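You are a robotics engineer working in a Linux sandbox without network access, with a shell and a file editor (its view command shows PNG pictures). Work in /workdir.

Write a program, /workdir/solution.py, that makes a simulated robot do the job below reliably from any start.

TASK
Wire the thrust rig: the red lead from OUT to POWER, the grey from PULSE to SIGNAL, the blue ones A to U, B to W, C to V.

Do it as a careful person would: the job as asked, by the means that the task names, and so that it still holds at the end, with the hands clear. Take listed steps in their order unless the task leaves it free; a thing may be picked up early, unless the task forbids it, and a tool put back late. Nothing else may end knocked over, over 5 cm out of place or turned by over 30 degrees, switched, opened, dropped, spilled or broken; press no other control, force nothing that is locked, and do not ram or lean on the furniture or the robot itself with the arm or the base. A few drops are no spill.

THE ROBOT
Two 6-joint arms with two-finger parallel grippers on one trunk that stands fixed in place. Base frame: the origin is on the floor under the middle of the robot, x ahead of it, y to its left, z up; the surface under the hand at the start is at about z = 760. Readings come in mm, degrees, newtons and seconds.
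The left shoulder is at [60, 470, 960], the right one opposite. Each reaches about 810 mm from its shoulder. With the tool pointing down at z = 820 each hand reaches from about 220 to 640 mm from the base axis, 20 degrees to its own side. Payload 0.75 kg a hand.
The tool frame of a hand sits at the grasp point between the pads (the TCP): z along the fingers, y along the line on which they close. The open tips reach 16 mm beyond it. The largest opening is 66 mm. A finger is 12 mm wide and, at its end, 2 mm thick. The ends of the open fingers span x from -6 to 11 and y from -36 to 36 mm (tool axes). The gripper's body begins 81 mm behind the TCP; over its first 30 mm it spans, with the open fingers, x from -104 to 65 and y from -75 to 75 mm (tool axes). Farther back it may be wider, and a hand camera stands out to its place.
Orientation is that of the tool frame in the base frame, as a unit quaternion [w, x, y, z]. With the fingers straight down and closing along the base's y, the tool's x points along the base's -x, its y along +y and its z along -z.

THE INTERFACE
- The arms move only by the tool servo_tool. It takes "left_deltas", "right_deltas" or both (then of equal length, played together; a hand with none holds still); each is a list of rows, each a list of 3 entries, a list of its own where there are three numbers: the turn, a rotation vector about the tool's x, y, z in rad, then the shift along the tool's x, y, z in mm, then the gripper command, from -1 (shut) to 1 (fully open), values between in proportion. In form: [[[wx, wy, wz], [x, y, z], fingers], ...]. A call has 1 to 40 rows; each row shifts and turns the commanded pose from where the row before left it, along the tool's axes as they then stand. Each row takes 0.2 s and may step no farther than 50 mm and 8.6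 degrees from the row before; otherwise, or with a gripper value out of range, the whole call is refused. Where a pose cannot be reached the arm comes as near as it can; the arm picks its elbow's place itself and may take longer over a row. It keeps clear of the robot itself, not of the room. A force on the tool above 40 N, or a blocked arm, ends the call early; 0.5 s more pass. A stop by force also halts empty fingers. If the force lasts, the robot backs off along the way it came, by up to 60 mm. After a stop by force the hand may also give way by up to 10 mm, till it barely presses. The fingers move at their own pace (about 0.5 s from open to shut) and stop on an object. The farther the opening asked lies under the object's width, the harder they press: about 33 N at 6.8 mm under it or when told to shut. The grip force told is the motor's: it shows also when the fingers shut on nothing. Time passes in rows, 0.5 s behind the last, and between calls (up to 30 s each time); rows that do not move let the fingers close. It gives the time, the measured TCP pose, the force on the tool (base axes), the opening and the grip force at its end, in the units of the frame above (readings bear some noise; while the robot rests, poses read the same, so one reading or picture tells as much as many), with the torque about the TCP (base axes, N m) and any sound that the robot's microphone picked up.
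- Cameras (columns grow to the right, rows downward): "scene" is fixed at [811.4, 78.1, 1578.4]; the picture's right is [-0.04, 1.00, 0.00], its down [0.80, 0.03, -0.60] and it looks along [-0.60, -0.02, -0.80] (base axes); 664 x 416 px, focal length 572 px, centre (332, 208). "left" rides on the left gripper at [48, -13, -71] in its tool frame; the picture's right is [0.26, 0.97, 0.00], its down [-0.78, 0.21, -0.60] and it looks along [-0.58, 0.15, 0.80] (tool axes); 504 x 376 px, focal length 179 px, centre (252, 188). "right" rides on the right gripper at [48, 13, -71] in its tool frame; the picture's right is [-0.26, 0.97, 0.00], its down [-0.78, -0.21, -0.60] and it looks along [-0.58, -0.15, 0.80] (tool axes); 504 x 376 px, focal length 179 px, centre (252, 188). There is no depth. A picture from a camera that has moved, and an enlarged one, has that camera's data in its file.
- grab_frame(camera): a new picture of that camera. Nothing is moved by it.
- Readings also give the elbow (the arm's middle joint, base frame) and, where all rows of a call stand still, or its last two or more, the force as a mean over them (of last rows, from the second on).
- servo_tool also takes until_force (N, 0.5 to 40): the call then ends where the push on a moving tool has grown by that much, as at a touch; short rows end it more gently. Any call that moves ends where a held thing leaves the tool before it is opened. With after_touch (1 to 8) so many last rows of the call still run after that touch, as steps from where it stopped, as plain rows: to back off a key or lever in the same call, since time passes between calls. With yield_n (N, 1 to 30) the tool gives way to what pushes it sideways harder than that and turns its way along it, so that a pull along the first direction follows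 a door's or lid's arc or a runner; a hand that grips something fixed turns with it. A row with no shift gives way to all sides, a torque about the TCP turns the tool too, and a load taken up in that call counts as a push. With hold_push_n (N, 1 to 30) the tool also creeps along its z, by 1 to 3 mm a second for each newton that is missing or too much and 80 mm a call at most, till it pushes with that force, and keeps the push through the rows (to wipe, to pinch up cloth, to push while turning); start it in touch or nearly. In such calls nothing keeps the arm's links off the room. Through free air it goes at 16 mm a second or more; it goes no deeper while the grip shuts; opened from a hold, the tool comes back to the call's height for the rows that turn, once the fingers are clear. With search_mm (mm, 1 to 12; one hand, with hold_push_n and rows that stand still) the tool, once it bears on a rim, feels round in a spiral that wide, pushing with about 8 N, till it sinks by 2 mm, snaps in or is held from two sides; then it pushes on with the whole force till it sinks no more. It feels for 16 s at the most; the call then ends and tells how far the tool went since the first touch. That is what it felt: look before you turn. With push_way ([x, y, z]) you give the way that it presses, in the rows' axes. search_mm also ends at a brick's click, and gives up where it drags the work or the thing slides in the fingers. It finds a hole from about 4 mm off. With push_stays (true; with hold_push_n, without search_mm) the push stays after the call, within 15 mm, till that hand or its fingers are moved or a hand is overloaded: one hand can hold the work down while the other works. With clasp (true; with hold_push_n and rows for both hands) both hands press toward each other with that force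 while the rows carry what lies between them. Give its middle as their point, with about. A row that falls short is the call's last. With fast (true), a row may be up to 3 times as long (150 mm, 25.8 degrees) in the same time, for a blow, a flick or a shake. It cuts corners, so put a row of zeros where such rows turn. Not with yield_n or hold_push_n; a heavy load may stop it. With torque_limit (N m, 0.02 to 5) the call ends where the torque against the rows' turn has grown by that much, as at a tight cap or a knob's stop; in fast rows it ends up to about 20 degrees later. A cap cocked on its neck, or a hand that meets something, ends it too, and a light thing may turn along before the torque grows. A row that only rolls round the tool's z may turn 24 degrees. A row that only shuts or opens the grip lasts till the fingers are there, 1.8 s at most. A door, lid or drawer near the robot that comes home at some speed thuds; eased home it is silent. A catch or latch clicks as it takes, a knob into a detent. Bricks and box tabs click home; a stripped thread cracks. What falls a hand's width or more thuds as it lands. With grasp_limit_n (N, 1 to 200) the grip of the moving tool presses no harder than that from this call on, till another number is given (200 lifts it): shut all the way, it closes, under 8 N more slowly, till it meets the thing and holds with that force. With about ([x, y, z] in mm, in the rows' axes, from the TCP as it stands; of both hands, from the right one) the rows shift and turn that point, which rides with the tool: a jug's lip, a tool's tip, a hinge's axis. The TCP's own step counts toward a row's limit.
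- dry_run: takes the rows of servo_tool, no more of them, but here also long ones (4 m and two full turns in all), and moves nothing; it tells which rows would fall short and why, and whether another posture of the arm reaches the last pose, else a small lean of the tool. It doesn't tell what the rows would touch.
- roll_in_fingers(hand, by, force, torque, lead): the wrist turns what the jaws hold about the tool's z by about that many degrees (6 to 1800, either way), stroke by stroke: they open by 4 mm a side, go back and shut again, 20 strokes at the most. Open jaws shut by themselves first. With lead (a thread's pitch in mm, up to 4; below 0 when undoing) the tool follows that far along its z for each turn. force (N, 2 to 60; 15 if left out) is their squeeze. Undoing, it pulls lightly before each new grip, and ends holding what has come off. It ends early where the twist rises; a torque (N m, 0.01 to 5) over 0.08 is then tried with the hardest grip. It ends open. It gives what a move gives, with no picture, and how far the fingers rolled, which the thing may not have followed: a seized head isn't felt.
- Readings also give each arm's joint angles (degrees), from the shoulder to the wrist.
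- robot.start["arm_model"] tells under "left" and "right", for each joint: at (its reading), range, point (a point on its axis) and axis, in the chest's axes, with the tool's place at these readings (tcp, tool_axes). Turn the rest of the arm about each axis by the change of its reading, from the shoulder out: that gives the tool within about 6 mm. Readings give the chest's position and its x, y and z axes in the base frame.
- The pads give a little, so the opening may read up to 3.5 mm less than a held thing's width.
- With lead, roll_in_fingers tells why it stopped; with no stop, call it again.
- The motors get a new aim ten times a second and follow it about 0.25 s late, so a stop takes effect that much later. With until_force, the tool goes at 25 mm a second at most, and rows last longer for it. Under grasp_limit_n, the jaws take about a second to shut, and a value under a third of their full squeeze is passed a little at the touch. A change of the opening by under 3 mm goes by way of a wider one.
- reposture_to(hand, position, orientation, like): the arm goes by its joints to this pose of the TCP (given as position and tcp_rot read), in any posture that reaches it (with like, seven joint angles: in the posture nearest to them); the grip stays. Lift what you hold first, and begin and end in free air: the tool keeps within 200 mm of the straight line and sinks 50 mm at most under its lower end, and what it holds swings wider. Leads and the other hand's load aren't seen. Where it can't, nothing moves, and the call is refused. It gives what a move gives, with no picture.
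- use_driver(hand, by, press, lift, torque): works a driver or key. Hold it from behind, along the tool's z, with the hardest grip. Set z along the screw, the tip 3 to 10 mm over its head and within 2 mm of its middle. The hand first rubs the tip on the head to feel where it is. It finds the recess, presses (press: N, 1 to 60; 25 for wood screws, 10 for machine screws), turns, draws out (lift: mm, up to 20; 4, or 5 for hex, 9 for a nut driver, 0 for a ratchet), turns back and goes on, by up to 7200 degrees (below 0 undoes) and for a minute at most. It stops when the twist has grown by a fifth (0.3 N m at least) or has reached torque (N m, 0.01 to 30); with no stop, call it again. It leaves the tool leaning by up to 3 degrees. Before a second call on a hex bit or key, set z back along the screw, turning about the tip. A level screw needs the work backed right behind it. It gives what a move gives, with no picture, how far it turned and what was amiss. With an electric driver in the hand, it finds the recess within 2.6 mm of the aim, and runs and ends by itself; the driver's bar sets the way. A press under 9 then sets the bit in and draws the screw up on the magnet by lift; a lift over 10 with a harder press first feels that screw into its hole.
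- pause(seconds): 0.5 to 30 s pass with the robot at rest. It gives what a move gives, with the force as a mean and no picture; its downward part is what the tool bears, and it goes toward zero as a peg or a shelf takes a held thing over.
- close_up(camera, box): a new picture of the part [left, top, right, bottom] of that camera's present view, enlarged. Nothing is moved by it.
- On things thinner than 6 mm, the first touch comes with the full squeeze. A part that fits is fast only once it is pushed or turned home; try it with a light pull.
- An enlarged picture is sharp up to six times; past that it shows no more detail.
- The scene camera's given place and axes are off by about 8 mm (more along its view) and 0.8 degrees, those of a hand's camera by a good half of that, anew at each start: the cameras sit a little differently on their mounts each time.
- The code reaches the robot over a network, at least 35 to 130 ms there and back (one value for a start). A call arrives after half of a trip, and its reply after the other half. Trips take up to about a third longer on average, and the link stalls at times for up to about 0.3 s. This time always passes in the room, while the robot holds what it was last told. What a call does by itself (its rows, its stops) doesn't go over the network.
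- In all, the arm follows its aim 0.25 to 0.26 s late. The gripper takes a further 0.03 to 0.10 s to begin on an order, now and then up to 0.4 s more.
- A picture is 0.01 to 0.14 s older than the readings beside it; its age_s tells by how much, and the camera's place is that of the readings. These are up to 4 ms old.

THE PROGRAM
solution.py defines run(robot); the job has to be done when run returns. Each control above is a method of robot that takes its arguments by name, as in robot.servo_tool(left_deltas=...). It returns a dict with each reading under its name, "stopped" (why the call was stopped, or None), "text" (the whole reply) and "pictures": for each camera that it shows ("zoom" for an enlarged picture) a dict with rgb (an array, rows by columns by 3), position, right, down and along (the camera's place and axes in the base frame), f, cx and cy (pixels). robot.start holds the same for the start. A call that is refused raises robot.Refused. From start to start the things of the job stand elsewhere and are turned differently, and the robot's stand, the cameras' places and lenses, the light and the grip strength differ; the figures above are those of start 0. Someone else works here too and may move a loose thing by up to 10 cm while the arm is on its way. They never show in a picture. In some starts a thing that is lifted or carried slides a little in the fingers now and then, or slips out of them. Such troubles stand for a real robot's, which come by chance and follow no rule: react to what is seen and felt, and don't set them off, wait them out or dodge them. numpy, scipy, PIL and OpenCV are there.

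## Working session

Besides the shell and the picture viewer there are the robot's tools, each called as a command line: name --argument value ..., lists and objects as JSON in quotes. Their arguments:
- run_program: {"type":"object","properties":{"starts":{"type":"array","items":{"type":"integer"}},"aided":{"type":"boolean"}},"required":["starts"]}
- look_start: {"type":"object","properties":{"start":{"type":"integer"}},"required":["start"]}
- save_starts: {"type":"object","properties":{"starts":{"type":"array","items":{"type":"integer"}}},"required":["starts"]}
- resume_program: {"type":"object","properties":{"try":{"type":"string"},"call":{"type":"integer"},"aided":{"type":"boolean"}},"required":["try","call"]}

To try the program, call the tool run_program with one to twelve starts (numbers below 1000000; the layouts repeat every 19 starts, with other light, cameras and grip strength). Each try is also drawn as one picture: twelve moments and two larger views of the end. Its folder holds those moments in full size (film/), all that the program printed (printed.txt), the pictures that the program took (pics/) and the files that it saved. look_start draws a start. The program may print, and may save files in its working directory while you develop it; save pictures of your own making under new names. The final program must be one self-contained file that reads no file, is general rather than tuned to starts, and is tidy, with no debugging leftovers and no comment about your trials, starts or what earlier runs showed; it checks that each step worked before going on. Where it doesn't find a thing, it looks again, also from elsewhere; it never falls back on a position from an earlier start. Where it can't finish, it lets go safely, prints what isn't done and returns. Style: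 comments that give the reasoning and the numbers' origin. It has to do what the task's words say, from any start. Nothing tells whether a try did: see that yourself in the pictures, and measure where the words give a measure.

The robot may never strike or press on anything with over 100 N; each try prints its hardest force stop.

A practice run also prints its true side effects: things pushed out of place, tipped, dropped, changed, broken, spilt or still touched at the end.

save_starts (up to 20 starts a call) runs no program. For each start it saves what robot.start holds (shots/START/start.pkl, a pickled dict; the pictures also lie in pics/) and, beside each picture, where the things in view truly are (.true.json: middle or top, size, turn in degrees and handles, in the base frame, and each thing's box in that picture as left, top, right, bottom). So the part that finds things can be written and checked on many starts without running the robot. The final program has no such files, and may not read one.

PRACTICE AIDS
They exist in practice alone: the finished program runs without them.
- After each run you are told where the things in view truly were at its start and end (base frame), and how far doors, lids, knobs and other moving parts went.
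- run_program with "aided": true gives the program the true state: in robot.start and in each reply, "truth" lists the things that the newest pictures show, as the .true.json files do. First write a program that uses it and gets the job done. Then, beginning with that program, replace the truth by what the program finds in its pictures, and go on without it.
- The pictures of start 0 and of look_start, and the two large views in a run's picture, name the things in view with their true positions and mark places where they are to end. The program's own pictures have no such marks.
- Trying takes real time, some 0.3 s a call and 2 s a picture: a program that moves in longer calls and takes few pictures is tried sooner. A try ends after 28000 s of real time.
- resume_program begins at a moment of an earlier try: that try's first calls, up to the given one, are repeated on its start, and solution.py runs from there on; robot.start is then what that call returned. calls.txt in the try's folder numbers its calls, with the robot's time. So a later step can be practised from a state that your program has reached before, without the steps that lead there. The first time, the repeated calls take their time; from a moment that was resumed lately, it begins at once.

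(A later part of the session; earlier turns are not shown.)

```bash
cd /workdir && cat src/70_plan.py src/75_order.py
```

```text
# ---------------------------------------------------------------------------------------------------
# Choosing grasps
# ---------------------------------------------------------------------------------------------------

HOVER = 52.0  # over a grasp: clears the plugs that are in (42 mm), yet what slips falls only a little


class Grasp:
    """A way to hold a plug or a cable. frame: x along the thing, z the side that the hand comes from."""

    def __init__(self, pad, frame, pitch, opening, cost):
        self.pad, self.frame, self.pitch, self.opening, self.cost = pad, frame, pitch, opening, cost

    def pose(self, above=0.0):
        tool = self.frame @ hand_axes(0, self.pitch)
        return self.pad + above * self.frame[:, 2] - tool @ PAD, tool

    def joints(self, arm):
        """The arm's angles at the grasp, or None if it cannot get both there and above it."""
        q = arm.solve(*self.pose())
        high = None if q is None else arm.solve(*self.pose(HOVER))
        fine = high is not None and np.abs(high - q).max() < 40 * DEG
        return q if fine and min(q[2], high[2]) > 38 * DEG and abs(q[5]) < 166 * DEG else None

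    def moved(self, origin, to, yaw):
        """The same hold on the thing, once its point origin has gone elsewhere and it has turned."""
        spin = turn(UP * yaw)
        return Grasp(to + spin @ (self.pad - origin), spin @ self.frame, self.pitch, self.opening, self.cost)


def along_frame(direction, roll):
    heading, climb = np.arctan2(direction[1], direction[0]), np.arcsin(unit(direction)[2])
    return turn(UP * heading) @ turn([0, -climb, 0]) @ turn([roll, 0, 0])


def turning(plug):
    """Positive if this plug belongs in the left one of its lead's sockets, so that the cable ends up in a
    plain U; the other way round it would have to cross itself."""
    mate = plug.mate
    if np.linalg.norm(plug.cable[-1] - mate.tail) > 1:
        return cross(mate.middle - plug.middle, plug.axes[:, 0] + mate.axes[:, 0])[2]
    steps = np.diff(np.vstack([plug.middle, plug.cable, mate.middle]), axis=0)
    return wrap(np.diff(np.arctan2(steps[:, 1], steps[:, 0]))).sum() + plug.heading - mate.heading


class Planner:
    """Weighs grasps against what a survey shows. Costs are in rough units: 1 is a small blemish, 5 is about
    as bad as having to move the thing first."""

    def __init__(self, room, survey, failed):
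        self.room, self.rig, self.survey, self.failed = room, room.rig, survey, failed
        self.known = {}

    def clutter(self, but=None):
        """Points of all cables, and of all plugs but one."""
        shell = np.array(list(itertools.product(np.linspace(-23, -2, 5), (-4.5, 4.5), (-4.5, 4.5))))
        points = np.vstack([self.survey.points] + [
            np.vstack([shell @ plug.axes.T + plug.place, np.linspace(plug.tail, plug.tip, 13)])
            for plug in self.survey.plugs if plug is not but])
        points[points[:, 2] < self.rig.table + 4.5, 2] = self.rig.table + CABLE_RADIUS
        return points

    def weigh(self, grasps, clutter, floor):
        """Drop the grasps that would hit something hard, and add to the others what they would touch."""
        kept = []
        for grasp in grasps:
            tcp, tool = grasp.pose()
            if (hand_points(grasp.opening) @ tool[2]).min() + tcp[2] < self.rig.table + floor:
                continue
            clearance = self.room.clearance(tcp, tool, grasp.opening)
            if clearance < 2:
                continue
            local = (clutter - tcp) @ tool
            x, y, z = local.T
            front, back, thick = finger_section(z)
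            # How deep a point lies in the fingers' outline, seen along the line on which they close.
            depth = ramp(np.minimum(np.minimum(x - front, back - x), PAD[2] - z - 0.5), -3.5, 0)
            beside = np.abs(y) - grasp.opening / 2
            pinched = depth * ramp(beside, 3, 1) * (z > -60)
            pressed = depth * ramp(beside - thick, 3.5, 1) * (z > -72)
            brushed = box_distance(local, HAND_BLOCKS) < 4
            grasp.cost += (1.5 * ramp(clearance, 8, 2) + 0.8 * pinched.sum() + 0.6 * pressed.sum() + 0.1 * brushed.sum()
                           + sum(2.5 * (np.linalg.norm(grasp.pad - pad) < 4) + (np.linalg.norm(grasp.pad - pad) < 15)
                                 for pad in self.failed))
            kept.append(grasp)
        return sorted(kept, key=lambda grasp: grasp.cost)

    def on_plug(self, plug, backwards=False):
        """Grasps across a plug's body. The fingers lean towards the pin, which keeps them off the box when
        the plug goes in; shallow grasps pass over cables that lie beside it."""
        if (plug, backwards) not in self.known:
            direction = plug.axes[:, 0] * (-1 if backwards else 1)
            face = along_frame(direction, 0).T @ plug.axes[:, 2]
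            lies = wrap(4 * np.arctan2(-face[1], face[2])) / 4
            grasps = []
            for pitch, roll, behind, opening, depth in itertools.product(
                    (20, 14, 29), (0, 12, -12, 24, -24), (13, 18, 9), (26, 20), (2.0, -0.7, -2.5)):
                frame = along_frame(direction, lies + roll * DEG)
                cost = (0.012 * (pitch - 20) ** 2 + 0.003 * roll ** 2 + 0.15 * abs(behind - 13) + 0.08 * (26 - opening)
                        + 0.11 * (2 - depth) ** 2 + 0.5 * backwards)
                grasps.append(Grasp(plug.at(-behind) - depth * frame[:, 2], frame, pitch * DEG, opening, cost))
            self.known[plug, backwards] = self.weigh(grasps, self.clutter(plug), 1.0)
        return self.known[plug, backwards]

    def on_cable(self, plug, along):
        """Grasps on a plug's cable, this far from its boot, with the fingertips down on the table."""
        near, place, far = resample(plug.cable, along + np.array([-8, 0, 8]))
        clutter = self.clutter()
        own = cKDTree(resample(plug.cable, along + np.arange(-24, 25, 2)) * [1, 1, 0.3])
        pad = np.r_[place[:2], max(place[2] - 8, self.rig.table - 0.5)]
        grasps = [Grasp(pad, along_frame(way * (near - far) * [1, 1, 0], roll * DEG), pitch * DEG, opening,
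                        0.15 * abs(roll) + 0.06 * abs(pitch) + 0.1 * (18 - opening))
                  for way in (1, -1) for roll in (0, 10, -10) for pitch in (0, 14, -14, 26) for opening in (18, 12)]
        for grasp in grasps:  # a leaning hand meets the table with a corner
            tcp, tool = grasp.pose()
            grasp.pad = pad + UP * max(0, self.rig.table - 0.5 - tcp[2] - (hand_points(grasp.opening) @ tool[2]).min())
        # A cable right under or over this one would be pinched with it, and the grip's width would not tell.
        others = np.vstack([other.cable for other in self.survey.plugs if other not in ends(plug)] + [UP])
        stacked = others[own.query(others * [1, 1, 0.3])[0] < 3]
        return self.weigh(grasps, np.vstack([clutter[own.query(clutter * [1, 1, 0.3])[0] > 2], stacked]), -1.0)

    def seat(self, arm, name, pitch):
        """How an arm gets a plug into a socket: (roll, angles), or None. The pins are round, so the hand may
        roll about them towards its own shoulder, which it needs for the middle of the row."""
        if (arm, name, pitch) not in self.known:
            self.known[arm, name, pitch] = None
            for roll in -arm.sign * np.arange(0, 36, 7) * DEG:
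                grasp = Grasp(self.rig.world([-10, SOCKETS[name][1], 0]), along_frame(self.rig.axes[:, 0], roll), pitch, 20, 0)
                q = arm.solve(*grasp.pose())
                if q is not None and q[2] > 48 * DEG and self.room.clearance(*grasp.pose(), 20) > 0:
                    self.known[arm, name, pitch] = roll, q
                    break
        return self.known[arm, name, pitch]

    def direct(self, plug, name):
        """The best way to take a plug and put it in without a change of grip: (cost, arm, grasp, roll)."""
        best = np.inf, None, None, None
        for arm in self.rig.arms:
            for grasp in self.on_plug(plug)[:80]:
                seat = self.seat(arm, name, grasp.pitch)
                if seat is None:
                    continue
                cost = grasp.cost + 3 * abs(seat[0])
                q = grasp.joints(arm) if cost < best[0] else None
                # The long way round would wind the cable up.
                if q is not None and abs(seat[1][5] - q[5]) < 200 * DEG:
                    best = cost, arm, grasp, seat[0]
        return best

    def in_the_way(self, middles, name):
        """From 0 to 1, how badly plugs lying here would be covered by a socket's plug and its cable."""
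        local = self.rig.local(middles)
        return ramp(np.abs(local[..., 1] - SOCKETS[name][1]), 42, 30) * ramp(local[..., 0], -115, -85)

    def spots(self, plug, avoid, target):
        """Where a plug might be laid, best first: (cost, middle, heading). Free table, not in front of the
        sockets to avoid, near the socket that it is meant for, and within its cable's reach."""
        rig, clutter = self.rig, self.clutter(plug)
        own = cKDTree(plug.cable[path_lengths(plug.cable) < 110]).query(clutter)[0] < 7
        tree = cKDTree(np.vstack([clutter[~own, :2], [[0, 0]]]))
        x, y, heading = (grid.ravel() for grid in np.meshgrid(
            np.arange(-160, -60, 10), np.arange(-340, 400, 10), np.arange(-90, 91, 30) * DEG))
        middles = rig.world(np.column_stack([x, y, np.full(len(x), BODY_HALF - SOCKET_HEIGHT)]))
        ways = np.column_stack([np.cos(heading), np.sin(heading)])
        gaps = np.min([tree.query(middles[:, :2] + along * ways)[0] for along in (-18, -6, 6, 18)], 0)
        moves = np.linalg.norm(middles - plug.middle, axis=1)
        costs = (4 * ramp(gaps, 24, 6) + moves / 70 + 5 * ramp(moves, 30, 15) + 0.5 * np.abs(heading)
                 + 0.6 * np.abs(wrap(heading - plug.heading)) + 3 * ramp(middles[:, 0], 300, 270)
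                 + ramp(x, -135, -160) + np.abs(y - SOCKETS[target][1]) / 90)
        for name in avoid:
            costs += 6 * self.in_the_way(middles, name) + 2 * ramp(np.abs(y - SOCKETS[name][1]), 30, 15)
        if plug.mate is not None:
            costs += 20 * ramp(np.linalg.norm(middles - plug.mate.tail, axis=1), 190, 260)
        return [(costs[k], middles[k], heading[k]) for k in np.argsort(costs)[:60]]

    def shift(self, plug, avoid, target):
        """The best way to lay a plug where it can be taken for its socket: (cost, arm, grasp, same grasp there)."""
        best = np.inf, None, None, None
        takes = []
        for arm, backwards in itertools.product(self.rig.arms, (False, True)):
            found = ((arm, grasp, grasp.joints(arm)) for grasp in self.on_plug(plug, backwards)[:50])
            takes += itertools.islice((take for take in found if take[2] is not None), 2)
        for spot_cost, middle, heading in self.spots(plug, avoid, target) if takes else ():
            later = Grasp(middle, turn(UP * heading), 22 * DEG, 26, 0)
            if not any(self.seat(arm, target, later.pitch) and later.joints(arm) is not None for arm in self.rig.arms):
                spot_cost += 4
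            for arm, grasp, q in takes:
                cost = grasp.cost + 0.4 * spot_cost
                if cost < best[0]:
                    there = grasp.moved(plug.middle, middle + UP, wrap(heading - plug.heading))
                    there.frame = along_frame(there.frame[:, 0] * [1, 1, 0], 0)
                    q_there = there.joints(arm)
                    if (q_there is not None and abs(q_there[5] - q[5]) < 200 * DEG
                            and self.room.clearance(*there.pose(), there.opening) > 6):
                        best = cost, arm, grasp, there
        return best

    def drag(self, plug, avoid, target):
        """The best way to pull a plug that cannot be grasped into the open by its cable; as shift."""
        best = np.inf, None, None, None
        spots = self.spots(plug, avoid, target)[:30]
        for along in np.arange(10, min(path_lengths(plug.cable)[-1] - 8, 160), 15):
            for arm, grasp in itertools.product(self.rig.arms, self.on_cable(plug, along)[:4]):
                grip_cost = grasp.cost + 1.5 + along / 50
                q = grasp.joints(arm) if grip_cost < best[0] else None
                for spot_cost, middle, _ in spots if q is not None else ():
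                    # The plug trails the hand, so the hand has to go past the spot by the cable between.
                    end = middle + unit(middle - plug.middle) * 0.8 * np.linalg.norm(grasp.pad - plug.middle)
                    local = np.clip(self.rig.local(end), [TABLE_FRONT + 20, -380, -99], [-60, 450, 99])
                    end, wanted = self.rig.world(np.r_[local[:2], 4 - SOCKET_HEIGHT]), end
                    cost = grip_cost + 0.4 * spot_cost + np.linalg.norm(end - wanted) / 30
                    taut = (plug.mate is not None and plug.mate.socket
                            and np.linalg.norm(end - plug.mate.tail) > CABLE_LENGTH - along - 60)
                    there = grasp.moved(grasp.pad, end, 0.0)
                    if cost < best[0] and not taut and self.clear_between(arm, grasp, there):
                        best = cost, arm, grasp, there
        return best

    def clear_between(self, arm, grasp, there):
        """Whether the shut hand can slide straight from one place to the other."""
        q, q_there = grasp.joints(arm), there.joints(arm)
        return q_there is not None and abs(q_there[5] - q[5]) < np.pi and all(
            self.room.clearance(tcp, grasp.pose()[1], 4) > 4 for tcp in np.linspace(grasp.pose()[0], there.pose()[0], 9)[1:])
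# ---------------------------------------------------------------------------------------------------
# Keeping the leads apart
# ---------------------------------------------------------------------------------------------------

# A wired lead's loop covers the table in front of its sockets, and a loose lead under it would tangle with
# it. So each lead waits beside the loops that come before it, in a lane from which it goes in untwisted:
# the middle between its plugs (rig frame) and whether their pins point left (1) or right (-1).
LANES = dict(zip(LEADS, ((-75, 190, 1), (-122, 330, -1), (-115, -45, 1), (-62, -222, 1), (-148, -288, 1))))

# A lead keeps the shape of a hairpin, 40 mm wide and 165 mm from its bend to the plugs' middles, 190 mm to
# the pins' tips. Held at the bend it is towed like a trailer. Where it would have to go plugs first, it is
# lifted instead, along an arc round the tips so that they hardly slide: (mm back from the plugs' middles,
# mm over the table). At the top it hangs clear of the plugs that are in.
HAIRPIN = 165.0
ARC = ((0, 250), (25, 195), (75, 155), (130, 100), (160, 45), (167, 3))
TOW_HEIGHT = 17.0  # over a lying plug


def ends(plug):
    return [plug] if plug.mate is None else [plug, plug.mate]


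def footprint(plug):
    """Points all along a plug's lead, as seen from above."""
    return np.vstack([plug.cable] + [np.linspace(end.tail, end.tip, 9) for end in ends(plug)])[:, :2]


def gap(points, others):
    return cKDTree(points).query(others)[0].min()


class Dispatcher:
    """Decides which loose lead goes to which sockets, which end first, and which has to be laid aside."""

    def __init__(self, planner, leads, laid):
        self.planner, self.rig, self.laid = planner, planner.rig, laid
        plugs = planner.survey.plugs
        self.waiting = [lead for lead in leads if not planner.room.filled & set(lead)]
        self.loose = [plug for k, plug in enumerate(plugs)
                      if plug.mate not in plugs[:k] and not any(end.socket for end in ends(plug))]
        self.first_end = functools.lru_cache(None)(self.first_end)
        self.roles = {}
        for colour in COLOURS:
            leads = [lead for lead in self.waiting if SOCKETS[lead[0]][0] == colour]
            found = [plug for plug in self.loose if plug.colour == colour]
            found += [None] * (len(leads) - len(found))
            cast = min(itertools.permutations(found, len(leads)), key=lambda cast: sum(map(self.effort, cast, leads)))
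            self.roles.update({lead: plug for lead, plug in zip(leads, cast) if plug is not None})

    def in_lane(self, lead, back, across=0.0, up=0.0):
        x, y, way = LANES[lead]
        return self.rig.world([x + across, y - way * back, up - SOCKET_HEIGHT])

    def off_lane(self, plug, lead):
        """How far a lead is from a lane; sideways counts double, as towing mends that only slowly."""
        return np.linalg.norm((footprint(plug).mean(0) - self.in_lane(lead, 75)[:2]) * [2, 1])

    def effort(self, plug, lead):
        return 0 if plug is None else self.off_lane(plug, lead) ** 2

    def strain(self, plug, name, lead):
        """The cost of putting this end in first, while its mate stays where it lies."""
        mate, side = plug.mate, -1 if name == lead[0] else 1
        x, y, _ = self.rig.local(mate.middle)
        # The mate must not have to cross the first half of the cable, which would twist the two together: it
        # has to lie towards its own socket already, or be free to pass in front of the first one's bulge.
        crosses = ramp(side * (y - SOCKETS[name][1]), 60, 20)
        if side * mate.axes[1, 0] > 0.3:
            crosses = min(crosses, ramp(x, -125, -100))
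        # The cable has to span the distance and bend out of the boot, with a radius of 25 mm.
        chord = mate.middle - self.rig.world([-BODY_LENGTH - BOOT_LENGTH, SOCKETS[name][1], 0])
        bend = np.arccos(unit(chord) @ -self.rig.axes[:, 0])
        dragged = ramp(np.linalg.norm(chord) + 25 * (bend - np.sin(bend)) - CABLE_LENGTH, 20, 90)
        # Going far backwards, the plug would push its cable into a curl. Going forwards, it makes the mate
        # swing outwards by some 50 mm, which must not be over the table's edge.
        forwards = (self.rig.socket(name) - plug.middle)[1] * plug.axes[1, 0]
        thrown = ramp((plug.middle - mate.middle)[0], 0, 20) * ramp(x, -80, -150) * (0.3 + 1.7 * ramp(forwards, 10, 80))
        return 5 * (crosses + dragged + ramp(forwards, -110, -200) + thrown + ((turning(plug) > 0) != (name == lead[0])))

    def first_end(self, plug, lead):
        """The best way to begin a lead: (cost for both ends, plug, socket)."""
        if plug.mate is None:
            return 20, plug, lead[0]
        best, options = (np.inf, None, None), itertools.product(ends(plug), lead)
        for strain, end, name in sorted(((self.strain(*option, lead), *option) for option in options), key=lambda o: o[0]):
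            if strain < best[0]:
                # An end that cannot be taken as it lies can be moved first, which bounds its cost.
                first, second = self.planner.direct(end, name), self.planner.direct(end.mate, lead[name == lead[0]])
                cost = strain + min(first[0], 10) + 0.7 * min(second[0], 8)
                if cost < best[0]:
                    best = cost, end, name
        return best

    def covered(self, plug, lead):
        """Whether the loop of an earlier lead that is still to be wired would come to lie on this one."""
        middles, cable = self.rig.local([end.middle for end in ends(plug)]), self.rig.local(plug.cable)
        for left, right in self.waiting[:self.waiting.index(lead)]:
            centre, half = (SOCKETS[left][1] + SOCKETS[right][1]) / 2, (SOCKETS[left][1] - SOCKETS[right][1]) / 2
            if np.abs(middles[:, 1] - centre).min() < half + 28 or np.abs(cable[:, 1] - centre).min() < half:
                return True
        return False

    def ready(self, plug, lead):
        """Whether a loose lead can stay as it lies. One that will not lie better is given up on."""
        if self.covered(plug, lead):
            return self.laid[lead] >= 3
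        return lead != self.waiting[0] or self.laid[lead] >= 2 or self.first_end(plug, lead)[0] < 3.5 + 4 * self.laid[lead]

    def touched(self, plug):
        return [other for other in self.loose if other is not plug and gap(footprint(plug), footprint(other)) < 7]

    def blocking(self, lead):
        """The other leads that lie in this one's lane."""
        lane = np.array([self.in_lane(lead, back, across)[:2] for back in range(-25, 170, 10) for across in (-30, 0, 30)])
        return [other for other, plug in self.roles.items() if other != lead and gap(lane, footprint(plug)) < 16]

    def next_to_move(self):
        """The lead that is best moved to its lane now, as (lead, arm, grasp, angles on the way), or None."""
        due = [lead for lead, plug in self.roles.items() if not self.ready(plug, lead)]
        due += [other for other in self.roles
                if other not in due and not self.laid[other] and any(other in self.blocking(lead) for lead in due)]
        best, choice = 22.0, None
        crowds = [(3 + LANES[lead][2]) * len(set(self.blocking(lead)) & set(due)) + len(self.touched(self.roles[lead])) / 2
                  for lead in due]
        for crowd, lead in sorted(zip(crowds, due)):
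            if crowd < best:
                cost, *way = self.move(self.roles[lead], lead)
                if crowd + cost < best and (cost < 8 or lead != self.waiting[0]):
                    best, choice = crowd + cost, (lead, *way)
        log(0, "DUE", " ".join("%s(%d,%d)" % (l[0], *self.rig.local(self.roles[l].middle)[:2]) for l in due), best) if due else None  # DBG
        return choice

    def tow_line(self, plugs, lead):
        """Where to tow a lead's bend so that its plugs come to their lane, and the way it then points."""
        x, y, way = LANES[lead]
        now = self.rig.local(plugs)
        travel = max(way * (now[1] - y), 35)
        end_y = max(now[1] - way * (travel + HAIRPIN), TABLE_RIGHT + 12)
        end_x = np.clip(x + HAIRPIN * np.clip((x - now[0]) / travel, -0.35, 0.35), TABLE_FRONT + 25, -45 if end_y > -330 else -10)
        return self.rig.world([end_x, end_y, -SOCKET_HEIGHT]), self.rig.yaw + np.arctan2(way * HAIRPIN, x - end_x)

    def move(self, plug, lead):
        """The best way to take a lead at its bend and bring it to its lane: (cost, arm, grasp, angles)."""
        best, rig, way = (np.inf, None, None, None), self.rig, LANES[lead][2]
        plugs = np.mean([end.middle for end in ends(plug)], 0)
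        plug = max(ends(plug), key=lambda end: len(end.cable))
        length = path_lengths(plug.cable)[-1]
        half = length / 2 if plug.traced else CABLE_LENGTH / 2
        before, bend, after = resample(plug.cable, half + np.array([-50, 0, 50]))
        inwards = before + after - 2 * bend if length > half + 35 else plugs - bend
        heading = np.arctan2(inwards[1], inwards[0])
        towed = way * (plugs - bend)[1] > 20 and way * (rig.local(plugs)[1] - LANES[lead][1]) > -40
        end, final = self.tow_line(plugs, lead) if towed else (None, rig.yaw + way * np.pi / 2)
        swing = wrap(final - heading)

        def stations(grasp):
            level, beside = along_frame(grasp.frame[:, 0], 0) @ hand_axes(0, grasp.pitch), (grasp.pad - bend) * [1, 1, 0]
            spin = turn(UP * swing)
            if towed:
                raised, goal = grasp.pad + TOW_HEIGHT * grasp.frame[:, 2], end + spin @ beside
                # Sideways sooner than along, which also gets the hand away from the boxes.
                return [(raised, grasp.pose()[1])] + [
                    (raised + (goal + UP * TOW_HEIGHT - raised) * [part ** 0.5, part, part], turn(UP * swing * part) @ level)
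                    for part in (0.2, 0.45, 0.7, 1)] + [(goal + UP * 3, spin @ level)]
            rise = [(np.r_[(plugs + (grasp.pad - plugs) * back / HAIRPIN)[:2], rig.table + up], level)
                    for back, up in ARC[3::-1] if rig.table + up > grasp.pad[2] + HOVER]
            return [(grasp.pad + HOVER * grasp.frame[:, 2], grasp.pose()[1])] + rise + [
                (self.in_lane(lead, back, 0, up) + spin @ beside * back / HAIRPIN, spin @ level) for back, up in ARC]

        for offset in (0, 10, -10, 22, -22, 36, -36, 55, -55, 80, -80):
            lopsided = abs(offset) / (18 if towed else 8)
            if lopsided > best[0] or not 10 < half + offset <= length - 8:
                continue
            for grasp, arm in itertools.product(self.planner.on_cable(plug, half + offset)[:6], rig.arms):
                cost = grasp.cost + lopsided
                path = [grasp.joints(arm) if cost < best[0] else None]
                for pad, tool in stations(grasp):
                    if path[-1] is not None:
                        q, stretch = self.reach_out(arm, pad, tool)
                        path.append(q)
                        cost += stretch
                if path[-1] is not None:
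                    twist = np.sort(np.abs(np.diff(np.array(path)[:, 5])))
                    if twist[-1 if towed else -2] < np.pi / 2 and cost + 0.15 * twist[-1] < best[0]:
                        best = cost + 0.15 * twist[-1], arm, grasp, path[1:]
        return best

    def reach_out(self, arm, pad, tool):
        """Angles that bring the fingertips to a point, and at what cost. High up, where the arm's reach is
        less, the hand may lean outwards and stop short."""
        out = unit((pad - arm.points[1]) * [1, 1, 0])
        for lean, short in ((0, 0), (12, 0), (24, 0), (30, 30), (30, 70), (30, 120), (30, 170)):
            axes = turn(cross(out, UP) * lean * DEG) @ tool
            tcp = pad - short * out - axes @ PAD
            q = arm.solve(tcp, axes) if 3 * lean + short <= pad[2] - self.rig.table + 20 else None
            if q is not None and self.planner.room.clearance(tcp, axes, 4) > 2:
                return q, lean / 200 + short / 200
        return None, 0
```

```bash
cd /workdir && cat src/80_job.py
```

```text
# ---------------------------------------------------------------------------------------------------
# The job
# ---------------------------------------------------------------------------------------------------

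HELD_WIDTH = (10.3, 13.3)  # the 13 mm body reads 11.8 between the soft pads; with a cable beside it, more
CABLE_WIDTH = (0.5, 4.5)  # a cable reads 1.1 to 2.7


class Job:
    def __init__(self, robot):
        self.body = Body(robot)
        self.arms = self.body.arms
        self.rig = Rig(self.arms)
        self.room = Room(self.rig)
        self.failed = []  # where the fingers have closed in vain
        self.laid = collections.Counter()  # how often each lead has been brought to its lane
        self.last_trouble = None

    # ----- getting about

    def travel(self, goals, rest=2):
        """Empty hands to their goals, raising the shoulder on the way by as much as the room needs."""
        paths, share = {}, np.linspace(0, 1, 9)[:, None]
        for arm, goal in goals.items():
            for raised in (0, 3, 6, 10, 15, 22):
                path = arm.q + share * (goal - arm.q) - np.sqrt(4 * share * (1 - share)) * np.eye(6)[1] * raised * DEG
                poses = [arm.pose(q) for q in path]
                gaps = np.array([self.room.clearance(*pose, max(arm.width, arm.opening)) for pose in poses])
                heights = np.array([pose[0][2] for pose in poses]) - self.rig.table
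                if (gaps[1:-1].min() >= min(25, gaps[0], gaps[-1])
                        and heights[1:-1].min() >= min(heights[0] + 15, heights[-1] + 15, 100)):
                    break
            paths[arm] = path[1:] if raised else goal
        self.body.move(paths, 45.0, rest)

    def go_alone(self, arm, goal):
        """One hand to its goal, the other out of the way beside its own shoulder."""
        other = self.body.other(arm)
        self.travel({arm: goal, other: self.parked(other)})

    def parked(self, arm):
        return arm.solve([270, arm.sign * 420, 980], hand_axes(0, 10 * DEG))

    def reach(self, arm, tcp, tool):
        q = arm.solve(tcp, tool)
        if q is None:
            raise Trouble("the %s arm does not reach %s" % (arm.side, np.round(tcp)))
        return q

    def slide(self, arm, poses, step, free=True):
        """Through poses that lie close together, so that the wrist has no call to turn over."""
        path = [self.reach(arm, *pose) for pose in poses]
        if np.abs(np.diff([arm.q] + path, axis=0)).max() > 220 * DEG:
            raise Trouble("the %s wrist is at its limit" % arm.side)
        self.body.move({arm: path}, step, free=free)

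    # ----- calibration

    def gaze(self, arm, target, azimuth, elevation, distance, roll):
        """Angles at which the camera sees the target just clear of the fingertips (degrees given)."""
        direction = turn(UP * azimuth * DEG) @ [np.cos(elevation * DEG), 0, -np.sin(elevation * DEG)]
        tool = turn(direction * roll * DEG) @ hand_axes(azimuth * DEG, (73 - elevation) * DEG)
        return arm.solve(target - direction * distance - tool @ arm.eye()[0], tool)

    def find_rig(self):
        blind = list(self.arms)
        for x, y, z, yaw, pitch in ((300, 170, 930, 10, 45), (270, 130, 950, 0, 55), (340, 210, 940, 25, 42),
                                    (250, 220, 920, 20, 55), (330, 130, 960, 0, 38)):
            self.body.move({arm: self.reach(arm, [x, arm.sign * y, z], hand_axes(-arm.sign * yaw * DEG, pitch * DEG))
                            for arm in blind}, rest=2)
            for arm in list(blind):
                view = self.body.look(arm)
                pixels = spot_rings(view)
                log(0, "first", arm.side, len(pixels))  # DBG
                if pixels:
                    self.rig.sightings.append((view, pixels, 1.0))
                    blind.remove(arm)
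            if not blind:
                return self.rig.fit(8)
        raise Trouble("the row of sockets is not to be seen")

    def calibrate(self, arm):
        """The readings are degrees off, so each arm is calibrated on the rings: from far and from many
        sides, then in the postures of plugging in. Last the camera finds its own fingertips."""
        rig, body = self.rig, self.body
        for k, (along, azimuth, elevation, distance, roll) in enumerate((
                (130, 0, 38, 240, 0), (190, 35, 38, 220, 0), (200, -5, 38, 180, 25), (150, -50, 40, 200, -10),
                (0, -40, 35, 230, 10), (20, -15, 50, 190, -20))):
            target = rig.world([0, arm.sign * along, 0])
            q = self.gaze(arm, target, arm.sign * azimuth, elevation, distance, arm.sign * roll)
            if q is not None:
                self.go_alone(arm, q)
                tcp, tool = arm.pose()
                rings = np.array([rig.socket(name) for name in SOCKETS])
                rays = unit(np.vstack([rings, target]) - tcp - tool @ arm.eye()[0])
                facing = (rays[:-1] @ rig.axes[:, 0] > 0.4) & (rays[:-1] @ rays[-1] > 0.8)
                rig.sight(body.look(arm, np.vstack([rings[facing], target]), 16), 16 if k < 4 else 8)
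        for name in ("A", "POWER", "PULSE", "OUT") if arm.sign > 0 else ("B", "C", "U", "W"):
            tools = [hand_axes(0, 25 * DEG, -arm.sign * roll * DEG) for roll in (0, 10, 20, 30)]
            postures = [arm.solve(rig.socket(name) + rig.axes @ [-40, 0, 25] - tool @ PAD, tool) for tool in tools]
            for q in [q for q in postures if q is not None][:1]:
                self.go_alone(arm, q)
                rig.sight(body.look(arm, rig.socket(name), 25), 6, [name])
        self.go_alone(arm, self.reach(arm, rig.world([-130, arm.sign * 350, 90]), hand_axes(-arm.sign * 20 * DEG, 0)))
        for opening in (66, 40):
            body.grip(arm, opening)
            tcp, tool = arm.pose()
            view = body.look(arm, [tcp + tool @ [6, side * opening / 2, 14] for side in (-1, 1)], 10)
            corners = finger_corners(view)
            if corners:
                rig.sightings.append((view, corners, 0.7))
                rig.fit()
        log(0, "calibrated", rig.state, arm.errors[18:21], np.array(rig.misses) * 200)  # DBG

    # ----- looking over the table

    def vantage(self, arm, ahead, aside, slant):
        """Angles that put the camera high over the table, its picture's long side along the row."""
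        down = np.array([np.cos(slant), 0, np.sin(slant)])
        along = np.array([np.sin(slant), 0, -np.cos(slant)])
        tool = np.column_stack([[0, 1, 0], down, along]) @ arm.eye()[1].T
        wanted = self.rig.world([ahead, arm.sign * aside, 285 - SOCKET_HEIGHT])
        easy = np.array([330, arm.sign * 350, wanted[2]])
        for place in np.linspace(wanted, easy, 15):
            q = arm.solve(place - tool @ arm.eye()[0], tool)
            if q is not None:
                return q
        raise Trouble("the %s camera cannot be put over the table" % arm.side)

    def survey(self, offset=0.0):
        """Both hands look down from several places. Most cables run along the row, so their heights come from
        views at different distances from it; the last is for what hangs over the table's edge. offset moves
        all of them, for a second opinion."""
        views = []
        for arm in self.arms:
            arm.opening = 6.0  # nearly shut, the fingers hide least
        places = (-50, 200, 21), (-120, 380, 40), (-230, 310, 38), (-265, 135, 58), (-110, 150, 18)
        for ahead, aside, slant in places if offset or not self.room.filled else places[:-1]:
            self.travel({arm: self.vantage(arm, ahead - offset / 2 - 12 * arm.sign, aside + offset, (slant + 2 * arm.sign) * DEG)
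                         for arm in self.arms})
            views += [self.body.look_ahead(arm) for arm in self.arms]
        keep("survey", views=views, filled=sorted(self.room.filled))  # DBG
        keep("end", rig=self.rig.state, errors={a.side: a.errors for a in self.arms})  # DBG
        survey = Survey(self.rig, views, self.room.filled)
        log(0, "SURVEY m%.0f" % survey.margin, " ".join("%s%s(%d,%d,%.1f|%d s%.2f L%d/%d)" % (p.colour[0], p.socket or "", *(self.rig.local(p.middle) + [0, 0, 35]), p.heading / DEG, p.support, path_lengths(p.cable)[-1], p.bends) for p in survey.plugs))  # DBG
        return survey

    # ----- taking and laying down

    def descend(self, arm, grasp, plug):
        """Open fingers round a plug. It is looked at twice on the way, which shows whether it is still there
        and, from the two heights, exactly where."""
        arm.opening = grasp.opening
        self.go_alone(arm, self.reach(arm, *grasp.pose(HOVER)))
        views, seen = [], plug
        for above in (16.0, 0.0):
            views.append(self.body.look(arm, seen.at(-15), 28))
            masks = {view: behind_fingers(view, 1.5) for view in views}
            seen = fit_plug(plug, views, [3, 3, 1, 3, 3, 8], (4, 3, 2, 1.5, 1, 1),
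                            lambda view, points: pixel_values(masks[view], view.project(points)) > 0)
            keep("hover", v=views[-1], g=plug, f=seen)  # DBG
            log(1, "hover", seen.middle - plug.middle, seen.middle[2] - self.rig.table, seen.axes[2, :2] / DEG, seen.support)  # DBG
            if seen.support < 0.35:
                raise Trouble("the %s plug is not where it was" % plug.colour)
            there = grasp.moved(plug.middle, np.r_[seen.middle[:2], plug.middle[2]], wrap(seen.heading - plug.heading))
            self.slide(arm, [there.pose(above)], 12 if above else 5, free=bool(above))
        log(1, "down", (arm.pose()[0] - there.pose()[0]) @ there.frame)  # DBG
        return there, seen

    def take_cable(self, arm, grasp, plug):
        """Pinch a plug's cable, if a look from above shows that it is still there."""
        arm.opening = grasp.opening
        self.go_alone(arm, self.reach(arm, *grasp.pose(HOVER)))
        view = self.body.look(arm, grasp.pad, 35)
        cable = np.vstack([end.cable for end in ends(plug)])
        piece = cable[np.linalg.norm(cable - grasp.pad, axis=1) < 30]
        shifts = np.array(list(itertools.product(np.arange(-4, 4.1), np.arange(-4, 4.1), [0])))
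        shares = likeness(view.sample(piece + shifts[:, None]), plug.colour).mean(1)
        keep("hover", v=view, pts=piece)  # DBG
        log(1, "cable seen", shares.max(), shares ** 4 @ shifts / (shares ** 4).sum())  # DBG
        if shares.max() < 0.5:
            raise Trouble("the %s cable is not where it was" % plug.colour)
        grasp = grasp.moved(np.zeros(3), np.average(shifts, 0, shares ** 4), 0.0)
        self.slide(arm, [grasp.pose(12)], 14)
        self.slide(arm, [grasp.pose(-0.5)], 5, free=False)
        log(1, "down", (arm.pose()[0] - grasp.pose()[0]) @ grasp.frame)  # DBG
        self.body.grip(arm, 0)
        log(0, "cable width", arm.width)  # DBG
        if not CABLE_WIDTH[0] < arm.width < CABLE_WIDTH[1]:
            width = arm.width
            self.failed.append(grasp.pad)
            self.let_go(arm, max(grasp.opening, width + 6), grasp.frame[:, 2])
            raise Trouble("the fingers closed to %.1f mm, which is not one cable" % width)

    def let_go(self, arm, opening, up):
        """Open just enough, and leave the way the fingers came."""
        self.body.grip(arm, opening)
        tcp, tool = arm.pose()
        self.slide(arm, [(tcp + up * height, tool) for height in (20, 45)], 12)

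    def take(self, arm, grasp, plug):
        """Grasp a plug; returns its pose in the tool frame."""
        grasp, seen = self.descend(arm, grasp, plug)
        self.body.grip(arm, 0)
        log(0, "width", arm.width)  # DBG
        if not HELD_WIDTH[0] < arm.width < HELD_WIDTH[1]:
            width = arm.width
            keep("held", v=self.body.look(arm, seen.middle, 30), g=seen, f=None)  # DBG
            self.failed.append(grasp.pad)
            self.let_go(arm, max(grasp.opening, width + 6), grasp.frame[:, 2])
            raise Trouble("the fingers closed to %.1f mm, which is not a plug held squarely" % width)
        # Closing centres the plug between the pads and squares it to them; its other three freedoms stay.
        tcp, tool = arm.pose()
        pin = unit(tool.T @ seen.axes[:, 0] * [1, 0, 1])
        middle = tool.T @ (seen.middle - tcp) * [1, 0, 1]
        held = Plug(plug.colour, middle + pin * BODY_LENGTH / 2, np.column_stack([pin, [0, 1, 0], np.cross(pin, [0, 1, 0])]))
        if box_distance(self.rig.local(seen.tip), BOXES) < -1:  # left half in a socket
            self.slide(arm, [(tcp - 16 * self.rig.axes[:, 0], tool)], 4)
        return held

    def carry(self, arm, up, tcp, tool):
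        """Lift a plug, bring it well away from the boxes, and over to a pose at the same height. A cable that
        is pushed curls up, so a plug that has to go backwards is mostly turned before it travels."""
        start, axes = arm.pose()
        high = start + up * max(10, self.rig.table + 60 - (start + axes @ PAD)[2])
        here, there = self.rig.local([high + axes @ PAD, tcp + tool @ PAD])
        away = high - self.rig.axes[:, 0] * max(0, 55 + here[0])
        forwards = ramp(unit(there - here) @ -axes[:, 0], -0.3, 0.6)
        turned = turn((0.7 - 0.45 * forwards) * turn_vector(tool @ axes.T)) @ axes
        midway = here + (0.2 + 0.45 * forwards) * (there - here)
        midway[0] = min(midway[0], 0.85 * here[0], there[0])
        between = self.rig.world(midway) - turned @ PAD, turned
        poses = [(start + up * 10, axes), (high, axes), (away, axes), between, (tcp, tool)]
        self.slide(arm, [pose for pose in poses if pose is not between or arm.solve(*pose) is not None], 18)

    def shift(self, plug, arm, grasp, there):
        self.take(arm, grasp, plug)
        self.carry(arm, grasp.frame[:, 2], *there.pose(HOVER))
        self.slide(arm, [there.pose(14)], 14)
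        self.slide(arm, [there.pose()], 6, free=False)
        self.let_go(arm, 22, UP)

    def drag(self, plug, arm, grasp, there):
        self.take_cable(arm, grasp, plug)
        self.failed.append(grasp.pad)
        self.slide(arm, [(tcp, grasp.pose()[1]) for tcp in np.linspace(grasp.pose(8)[0], there.pose(4)[0], 5)], 12)
        self.let_go(arm, 14, grasp.frame[:, 2])

    def move_lead(self, plug, arm, grasp, path):
        self.take_cable(arm, grasp, plug)
        self.body.move({arm: path[:-1]}, 16.0)
        self.body.move({arm: path[-1]}, 10.0, free=False)
        self.let_go(arm, 16, UP)

    # ----- plugging in

    def see_held(self, arm, held):
        """Where the plug now sits in the fingers; it may have slid or tipped."""
        if arm.width < HELD_WIDTH[0]:
            raise Trouble("the plug has slipped from the fingers")
        view = self.body.look(arm, held.carried(*arm.pose()).at(-12), 20)
        guess = held.carried(view.tcp, view.tool)
        seen = fit_held(view, guess)
        keep("held", v=view, g=guess, f=seen)  # DBG
        log(1, "held", (seen.tip - guess.tip) @ guess.axes, turn_vector(guess.axes.T @ seen.axes) / DEG, seen.support, arm.width)  # DBG
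        return seen.carried(-view.tool.T @ view.tcp, view.tool.T)

    def plug_in(self, plug, name, arm, grasp, roll):
        rig, body = self.rig, self.body
        axes, hole, pin = along_frame(rig.axes[:, 0], roll), rig.socket(name), PIN_LENGTH[plug.colour]
        log(0, "PLUG", name, rig.local(plug.middle)[:2], "cost", grasp.cost, arm.side, "pitch", round(grasp.pitch / DEG), "open", grasp.opening, "pad", ((grasp.pad - plug.place) @ grasp.frame)[::2], "lean", round(grasp.frame[2, 1] / DEG), "roll", round(roll / DEG))  # DBG
        held = self.take(arm, grasp, plug)

        def lined_up(tip):
            tool = axes @ held.axes.T
            return hole + rig.axes @ tip - tool @ held.tip, tool

        def tip_now():
            return (held.carried(*arm.pose()).tip - hole) @ rig.axes

        def with_wrist(q, tip):
            """Angles that put the pin's tip there, with the last three joints as in q."""
            q, lever = q.copy(), held.at(pin - max(0, tip[0]))
            for _ in range(4):
                tcp, tool = arm.pose(q)
                jac = arm.jacobian(arm.true_joints(q), tcp + tool @ lever)[:3, :3]
                q[:3] += np.linalg.solve(jac, hole + rig.axes @ np.r_[min(0, tip[0]), tip[1:]] - tcp - tool @ lever)
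            return q

        def advance(tip, step, force=0.0, free=False):
            # Only the first three joints move: they keep their direction, so their friction stays put.
            torques = arm.jacobian(arm.true_joints(arm.q), hole)[:3].T @ rig.axes[:, 0] * force
            body.move({arm: with_wrist(arm.q, tip)}, step, free=free, torques=torques)
            log(1, "advance", np.array(tip), force, "->", tip_now(), turn_vector(axes.T @ held.carried(*arm.pose()).axes) / DEG, arm.force, body.heard)  # DBG

        self.carry(arm, grasp.frame[:, 2], *lined_up([-70, 0, 25]))
        self.slide(arm, [lined_up([-32, 0, 18])], 14)
        misses = []
        for attempt in range(7):
            self.slide(arm, [lined_up([-23, 0, 2])], 12)
            held = self.see_held(arm, held)
            # The wrist is set so that the pin is straight when it is deep in, where it would otherwise jam.
            body.move({arm: with_wrist(self.reach(arm, *lined_up([pin - 4, 0, 0])), [-15, 0, 0])}, 5)
            advance([-8.5, 0, 0], 3, free=True)
            advance([-5, 0, 0], 2, free=True)
            view = body.look(arm, hole, 14)
            offset = pin_offset(view, held.carried(view.tcp, view.tool), hole, rig.axes[:, 1:].T)
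            keep("near", v=view, g=held.carried(view.tcp, view.tool), name=name)  # DBG
            log(1, "pin", None if offset is None else offset @ rig.axes, PIN_STATS)  # DBG
            if offset is not None:
                held = held.carried(view.tool.T @ offset, np.eye(3))
            aim = next_aim(misses, 1.1 if offset is None else 0.5)
            for short in (-3, -1.2):
                advance(np.r_[short, aim], 2, free=True)
            advance(np.r_[4, aim], 1.5)
            if 0.3 < tip_now()[0] < 1.8:  # on the hole's chamfer
                advance(np.r_[7, aim], 1.5)
            if tip_now()[0] > 1.8:
                body.heard = body.heard.replace("snap", "")
                for force in (0, 7, 12, 17, 21):
                    advance(np.r_[pin + (1 if force else -2), aim], 3, force)
                    if "snap" in body.heard:
                        self.room.filled.add(name)
                        self.failed.clear()
                        log(0, "SEATED", name, attempt, force)  # DBG
                        return self.let_go(arm, 21, axes[:, 2])
                    if tip_now()[0] < 3.3:
                        break
            keep("near", v=body.look(arm, hole, 14), g=held.carried(*arm.pose()), name=name + " miss")  # DBG
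            misses.append(tip_now()[1:])
            advance(np.r_[-8, tip_now()[1:]], 4)
        raise Trouble("the plug does not go into %s" % name)

    # ----- deciding

    def begin_lead(self, planner, lead, patient):
        """Bring one of the loose leads to its lane, or, once they all lie well, put this one's first end in."""
        dispatcher = Dispatcher(planner, LEADS[LEADS.index(lead):], self.laid)
        move = dispatcher.next_to_move()
        if move is not None:
            log(0, "TOW" if len(move[3]) == 6 else "LAY", move[0][0], self.rig.local(move[2].pad)[:2], "cost", move[2].cost, move[1].side, "pitch", round(move[2].pitch / DEG))  # DBG
            self.move_lead(dispatcher.roles[move[0]], *move[1:])
            self.laid[move[0]] += 1
            return self.failed.clear()
        if lead not in dispatcher.roles:
            raise Trouble("no loose lead for %s and %s is to be seen" % lead)
        cost, plug, name = dispatcher.first_end(dispatcher.roles[lead], lead)
        log(1, "first end", cost)  # DBG
        self.work_on(planner, plug, name, patient)

    def work_on(self, planner, plug, name, patient):
        """Put a plug in, or first bring it to where it can be grasped well."""
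        cost, *way = planner.direct(plug, name)
        if cost > 4:
            shift, drag = (plan(plug, self.room.filled, name) for plan in (planner.shift, planner.drag))
            log(0, "HARD", name, self.rig.local(plug.middle), cost, shift[0], drag[0], *[self.rig.local(g.pad) for w in (shift, drag) for g in w[2:] if g])  # DBG
            if min(shift[0], drag[0]) + (2 if patient else 6) < cost:
                return self.shift(plug, *shift[1:]) if shift[0] < drag[0] else self.drag(plug, *drag[1:])
        if cost == np.inf:
            raise Trouble("the plug for %s cannot be got at" % name)
        self.plug_in(plug, name, *way)

    def step(self, survey, lead, patient, doubting):
        """One thing towards this lead. doubting: a survey that leaves something open is worth repeating."""
        planner = Planner(self.room, survey, self.failed)
        colour = SOCKETS[lead[0]][0]
        plugs = [plug for plug in survey.plugs if plug.colour == colour]
        if doubting and len(plugs) < PLUG_COUNT[colour]:
            raise Trouble("a %s plug is not to be seen" % colour)
        if not self.room.filled & set(lead):
            return self.begin_lead(planner, lead, patient)
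        name = lead[lead[0] in self.room.filled]
        first = next((plug for plug in plugs if plug.socket in lead), None)
        # The other end is the one that the cable leads to, or else the loose plug that has no loose mate.
        loose = [plug for plug in plugs if not plug.socket]
        single = [plug for plug in loose if not (plug.traced and plug.mate in loose)]
        if len(single) != 1 and first is not None and first.mate in loose and (first.traced or not doubting):
            single = [first.mate]
        if len(single) != 1:
            raise Trouble("it is not clear which plug is meant for %s" % name)
        self.work_on(planner, single[0], name, patient)

    def recount(self, survey):
        """Strike off a socket whose plug is gone and whose ring lies bare; returns the leads still to wire."""
        for name in self.room.filled - {plug.socket for plug in survey.plugs}:
            if any(self.rig.measure_ring(view, name, 3) is not None for view in survey.views):
                log(0, "LOST", name)  # DBG
                self.room.filled.remove(name)
        return self.unwired()

    def unwired(self):
        return [lead for lead in LEADS if not self.room.filled >= set(lead)]

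    def free_hands(self):
        """After trouble: lay down what is still held, in the middle of the free strip, and lift the hand."""
        for arm in (arm for arm in self.arms if arm.opening == 0):
            tcp, tool = arm.pose()
            x, _, z = self.rig.local(tcp + tool @ PAD)
            with contextlib.suppress(Trouble):
                if arm.width > CABLE_WIDTH[0] and z > 16 - SOCKET_HEIGHT:
                    back = tcp - self.rig.axes[:, 0] * (x + 90)
                    self.slide(arm, [(back, tool), (back - UP * (z + SOCKET_HEIGHT - 16), tool)], 10, free=False)
            with contextlib.suppress(Trouble):
                self.let_go(arm, 22, UP)

    def wire(self):
        self.find_rig()
        for arm in self.arms:
            self.calibrate(arm)
        troubles, steps, given_up = 0, collections.Counter(), []
        while len(given_up) < 2:
            steps[len(self.room.filled)] += 1
            if troubles > 5 or steps[len(self.room.filled)] > (9 if self.room.filled else 18):
                given_up += [lead for lead in self.unwired() if lead not in given_up][:1] or [None]
                troubles = steps[len(self.room.filled)] = 0
                log(0, "GIVEN UP", given_up)  # DBG
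            try:
                survey = self.survey(25 * (troubles % 3))
                leads = [lead for lead in self.recount(survey) if lead not in given_up]
                if not leads:
                    break
                self.step(survey, leads[0], not self.room.filled or steps[len(self.room.filled)] < 5, troubles < 1)
                troubles = 0
            except Trouble as trouble:
                log(0, "TROUBLE", trouble)  # DBG
                troubles, self.last_trouble = troubles + 1, trouble
                self.free_hands()


def next_aim(misses, doubt):
    """Where across the face the hole most likely is, given how many mm the pin's place is in doubt and where
    it has already stubbed. A pin finds its hole from about a millimetre off."""
    places = np.stack(np.meshgrid(*[np.arange(-4, 4.1, 0.2)] * 2), -1)
    chance = (1 + ((places / doubt / [0.8, 1.2]) ** 2).sum(2) / 4) ** -2.5
    for miss in misses:
        chance *= 1 - 0.85 * np.exp(-((places - miss) ** 2).sum(2) / 2)
    return places.reshape(-1, 2)[ndimage.gaussian_filter(chance, 2).argmax()]


def run(robot):
    job = Job(robot)
    try:
        job.wire()
    except Trouble as trouble:
        job.last_trouble = trouble
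    with contextlib.suppress(Trouble):
        job.travel({arm: job.parked(arm) for arm in job.arms})
    if job.unwired():
        print("Not wired: %s. Last trouble: %s." % (", ".join(map(" to ".join, job.unwired())), job.last_trouble))
    else:
        print("All five leads are wired.")
```

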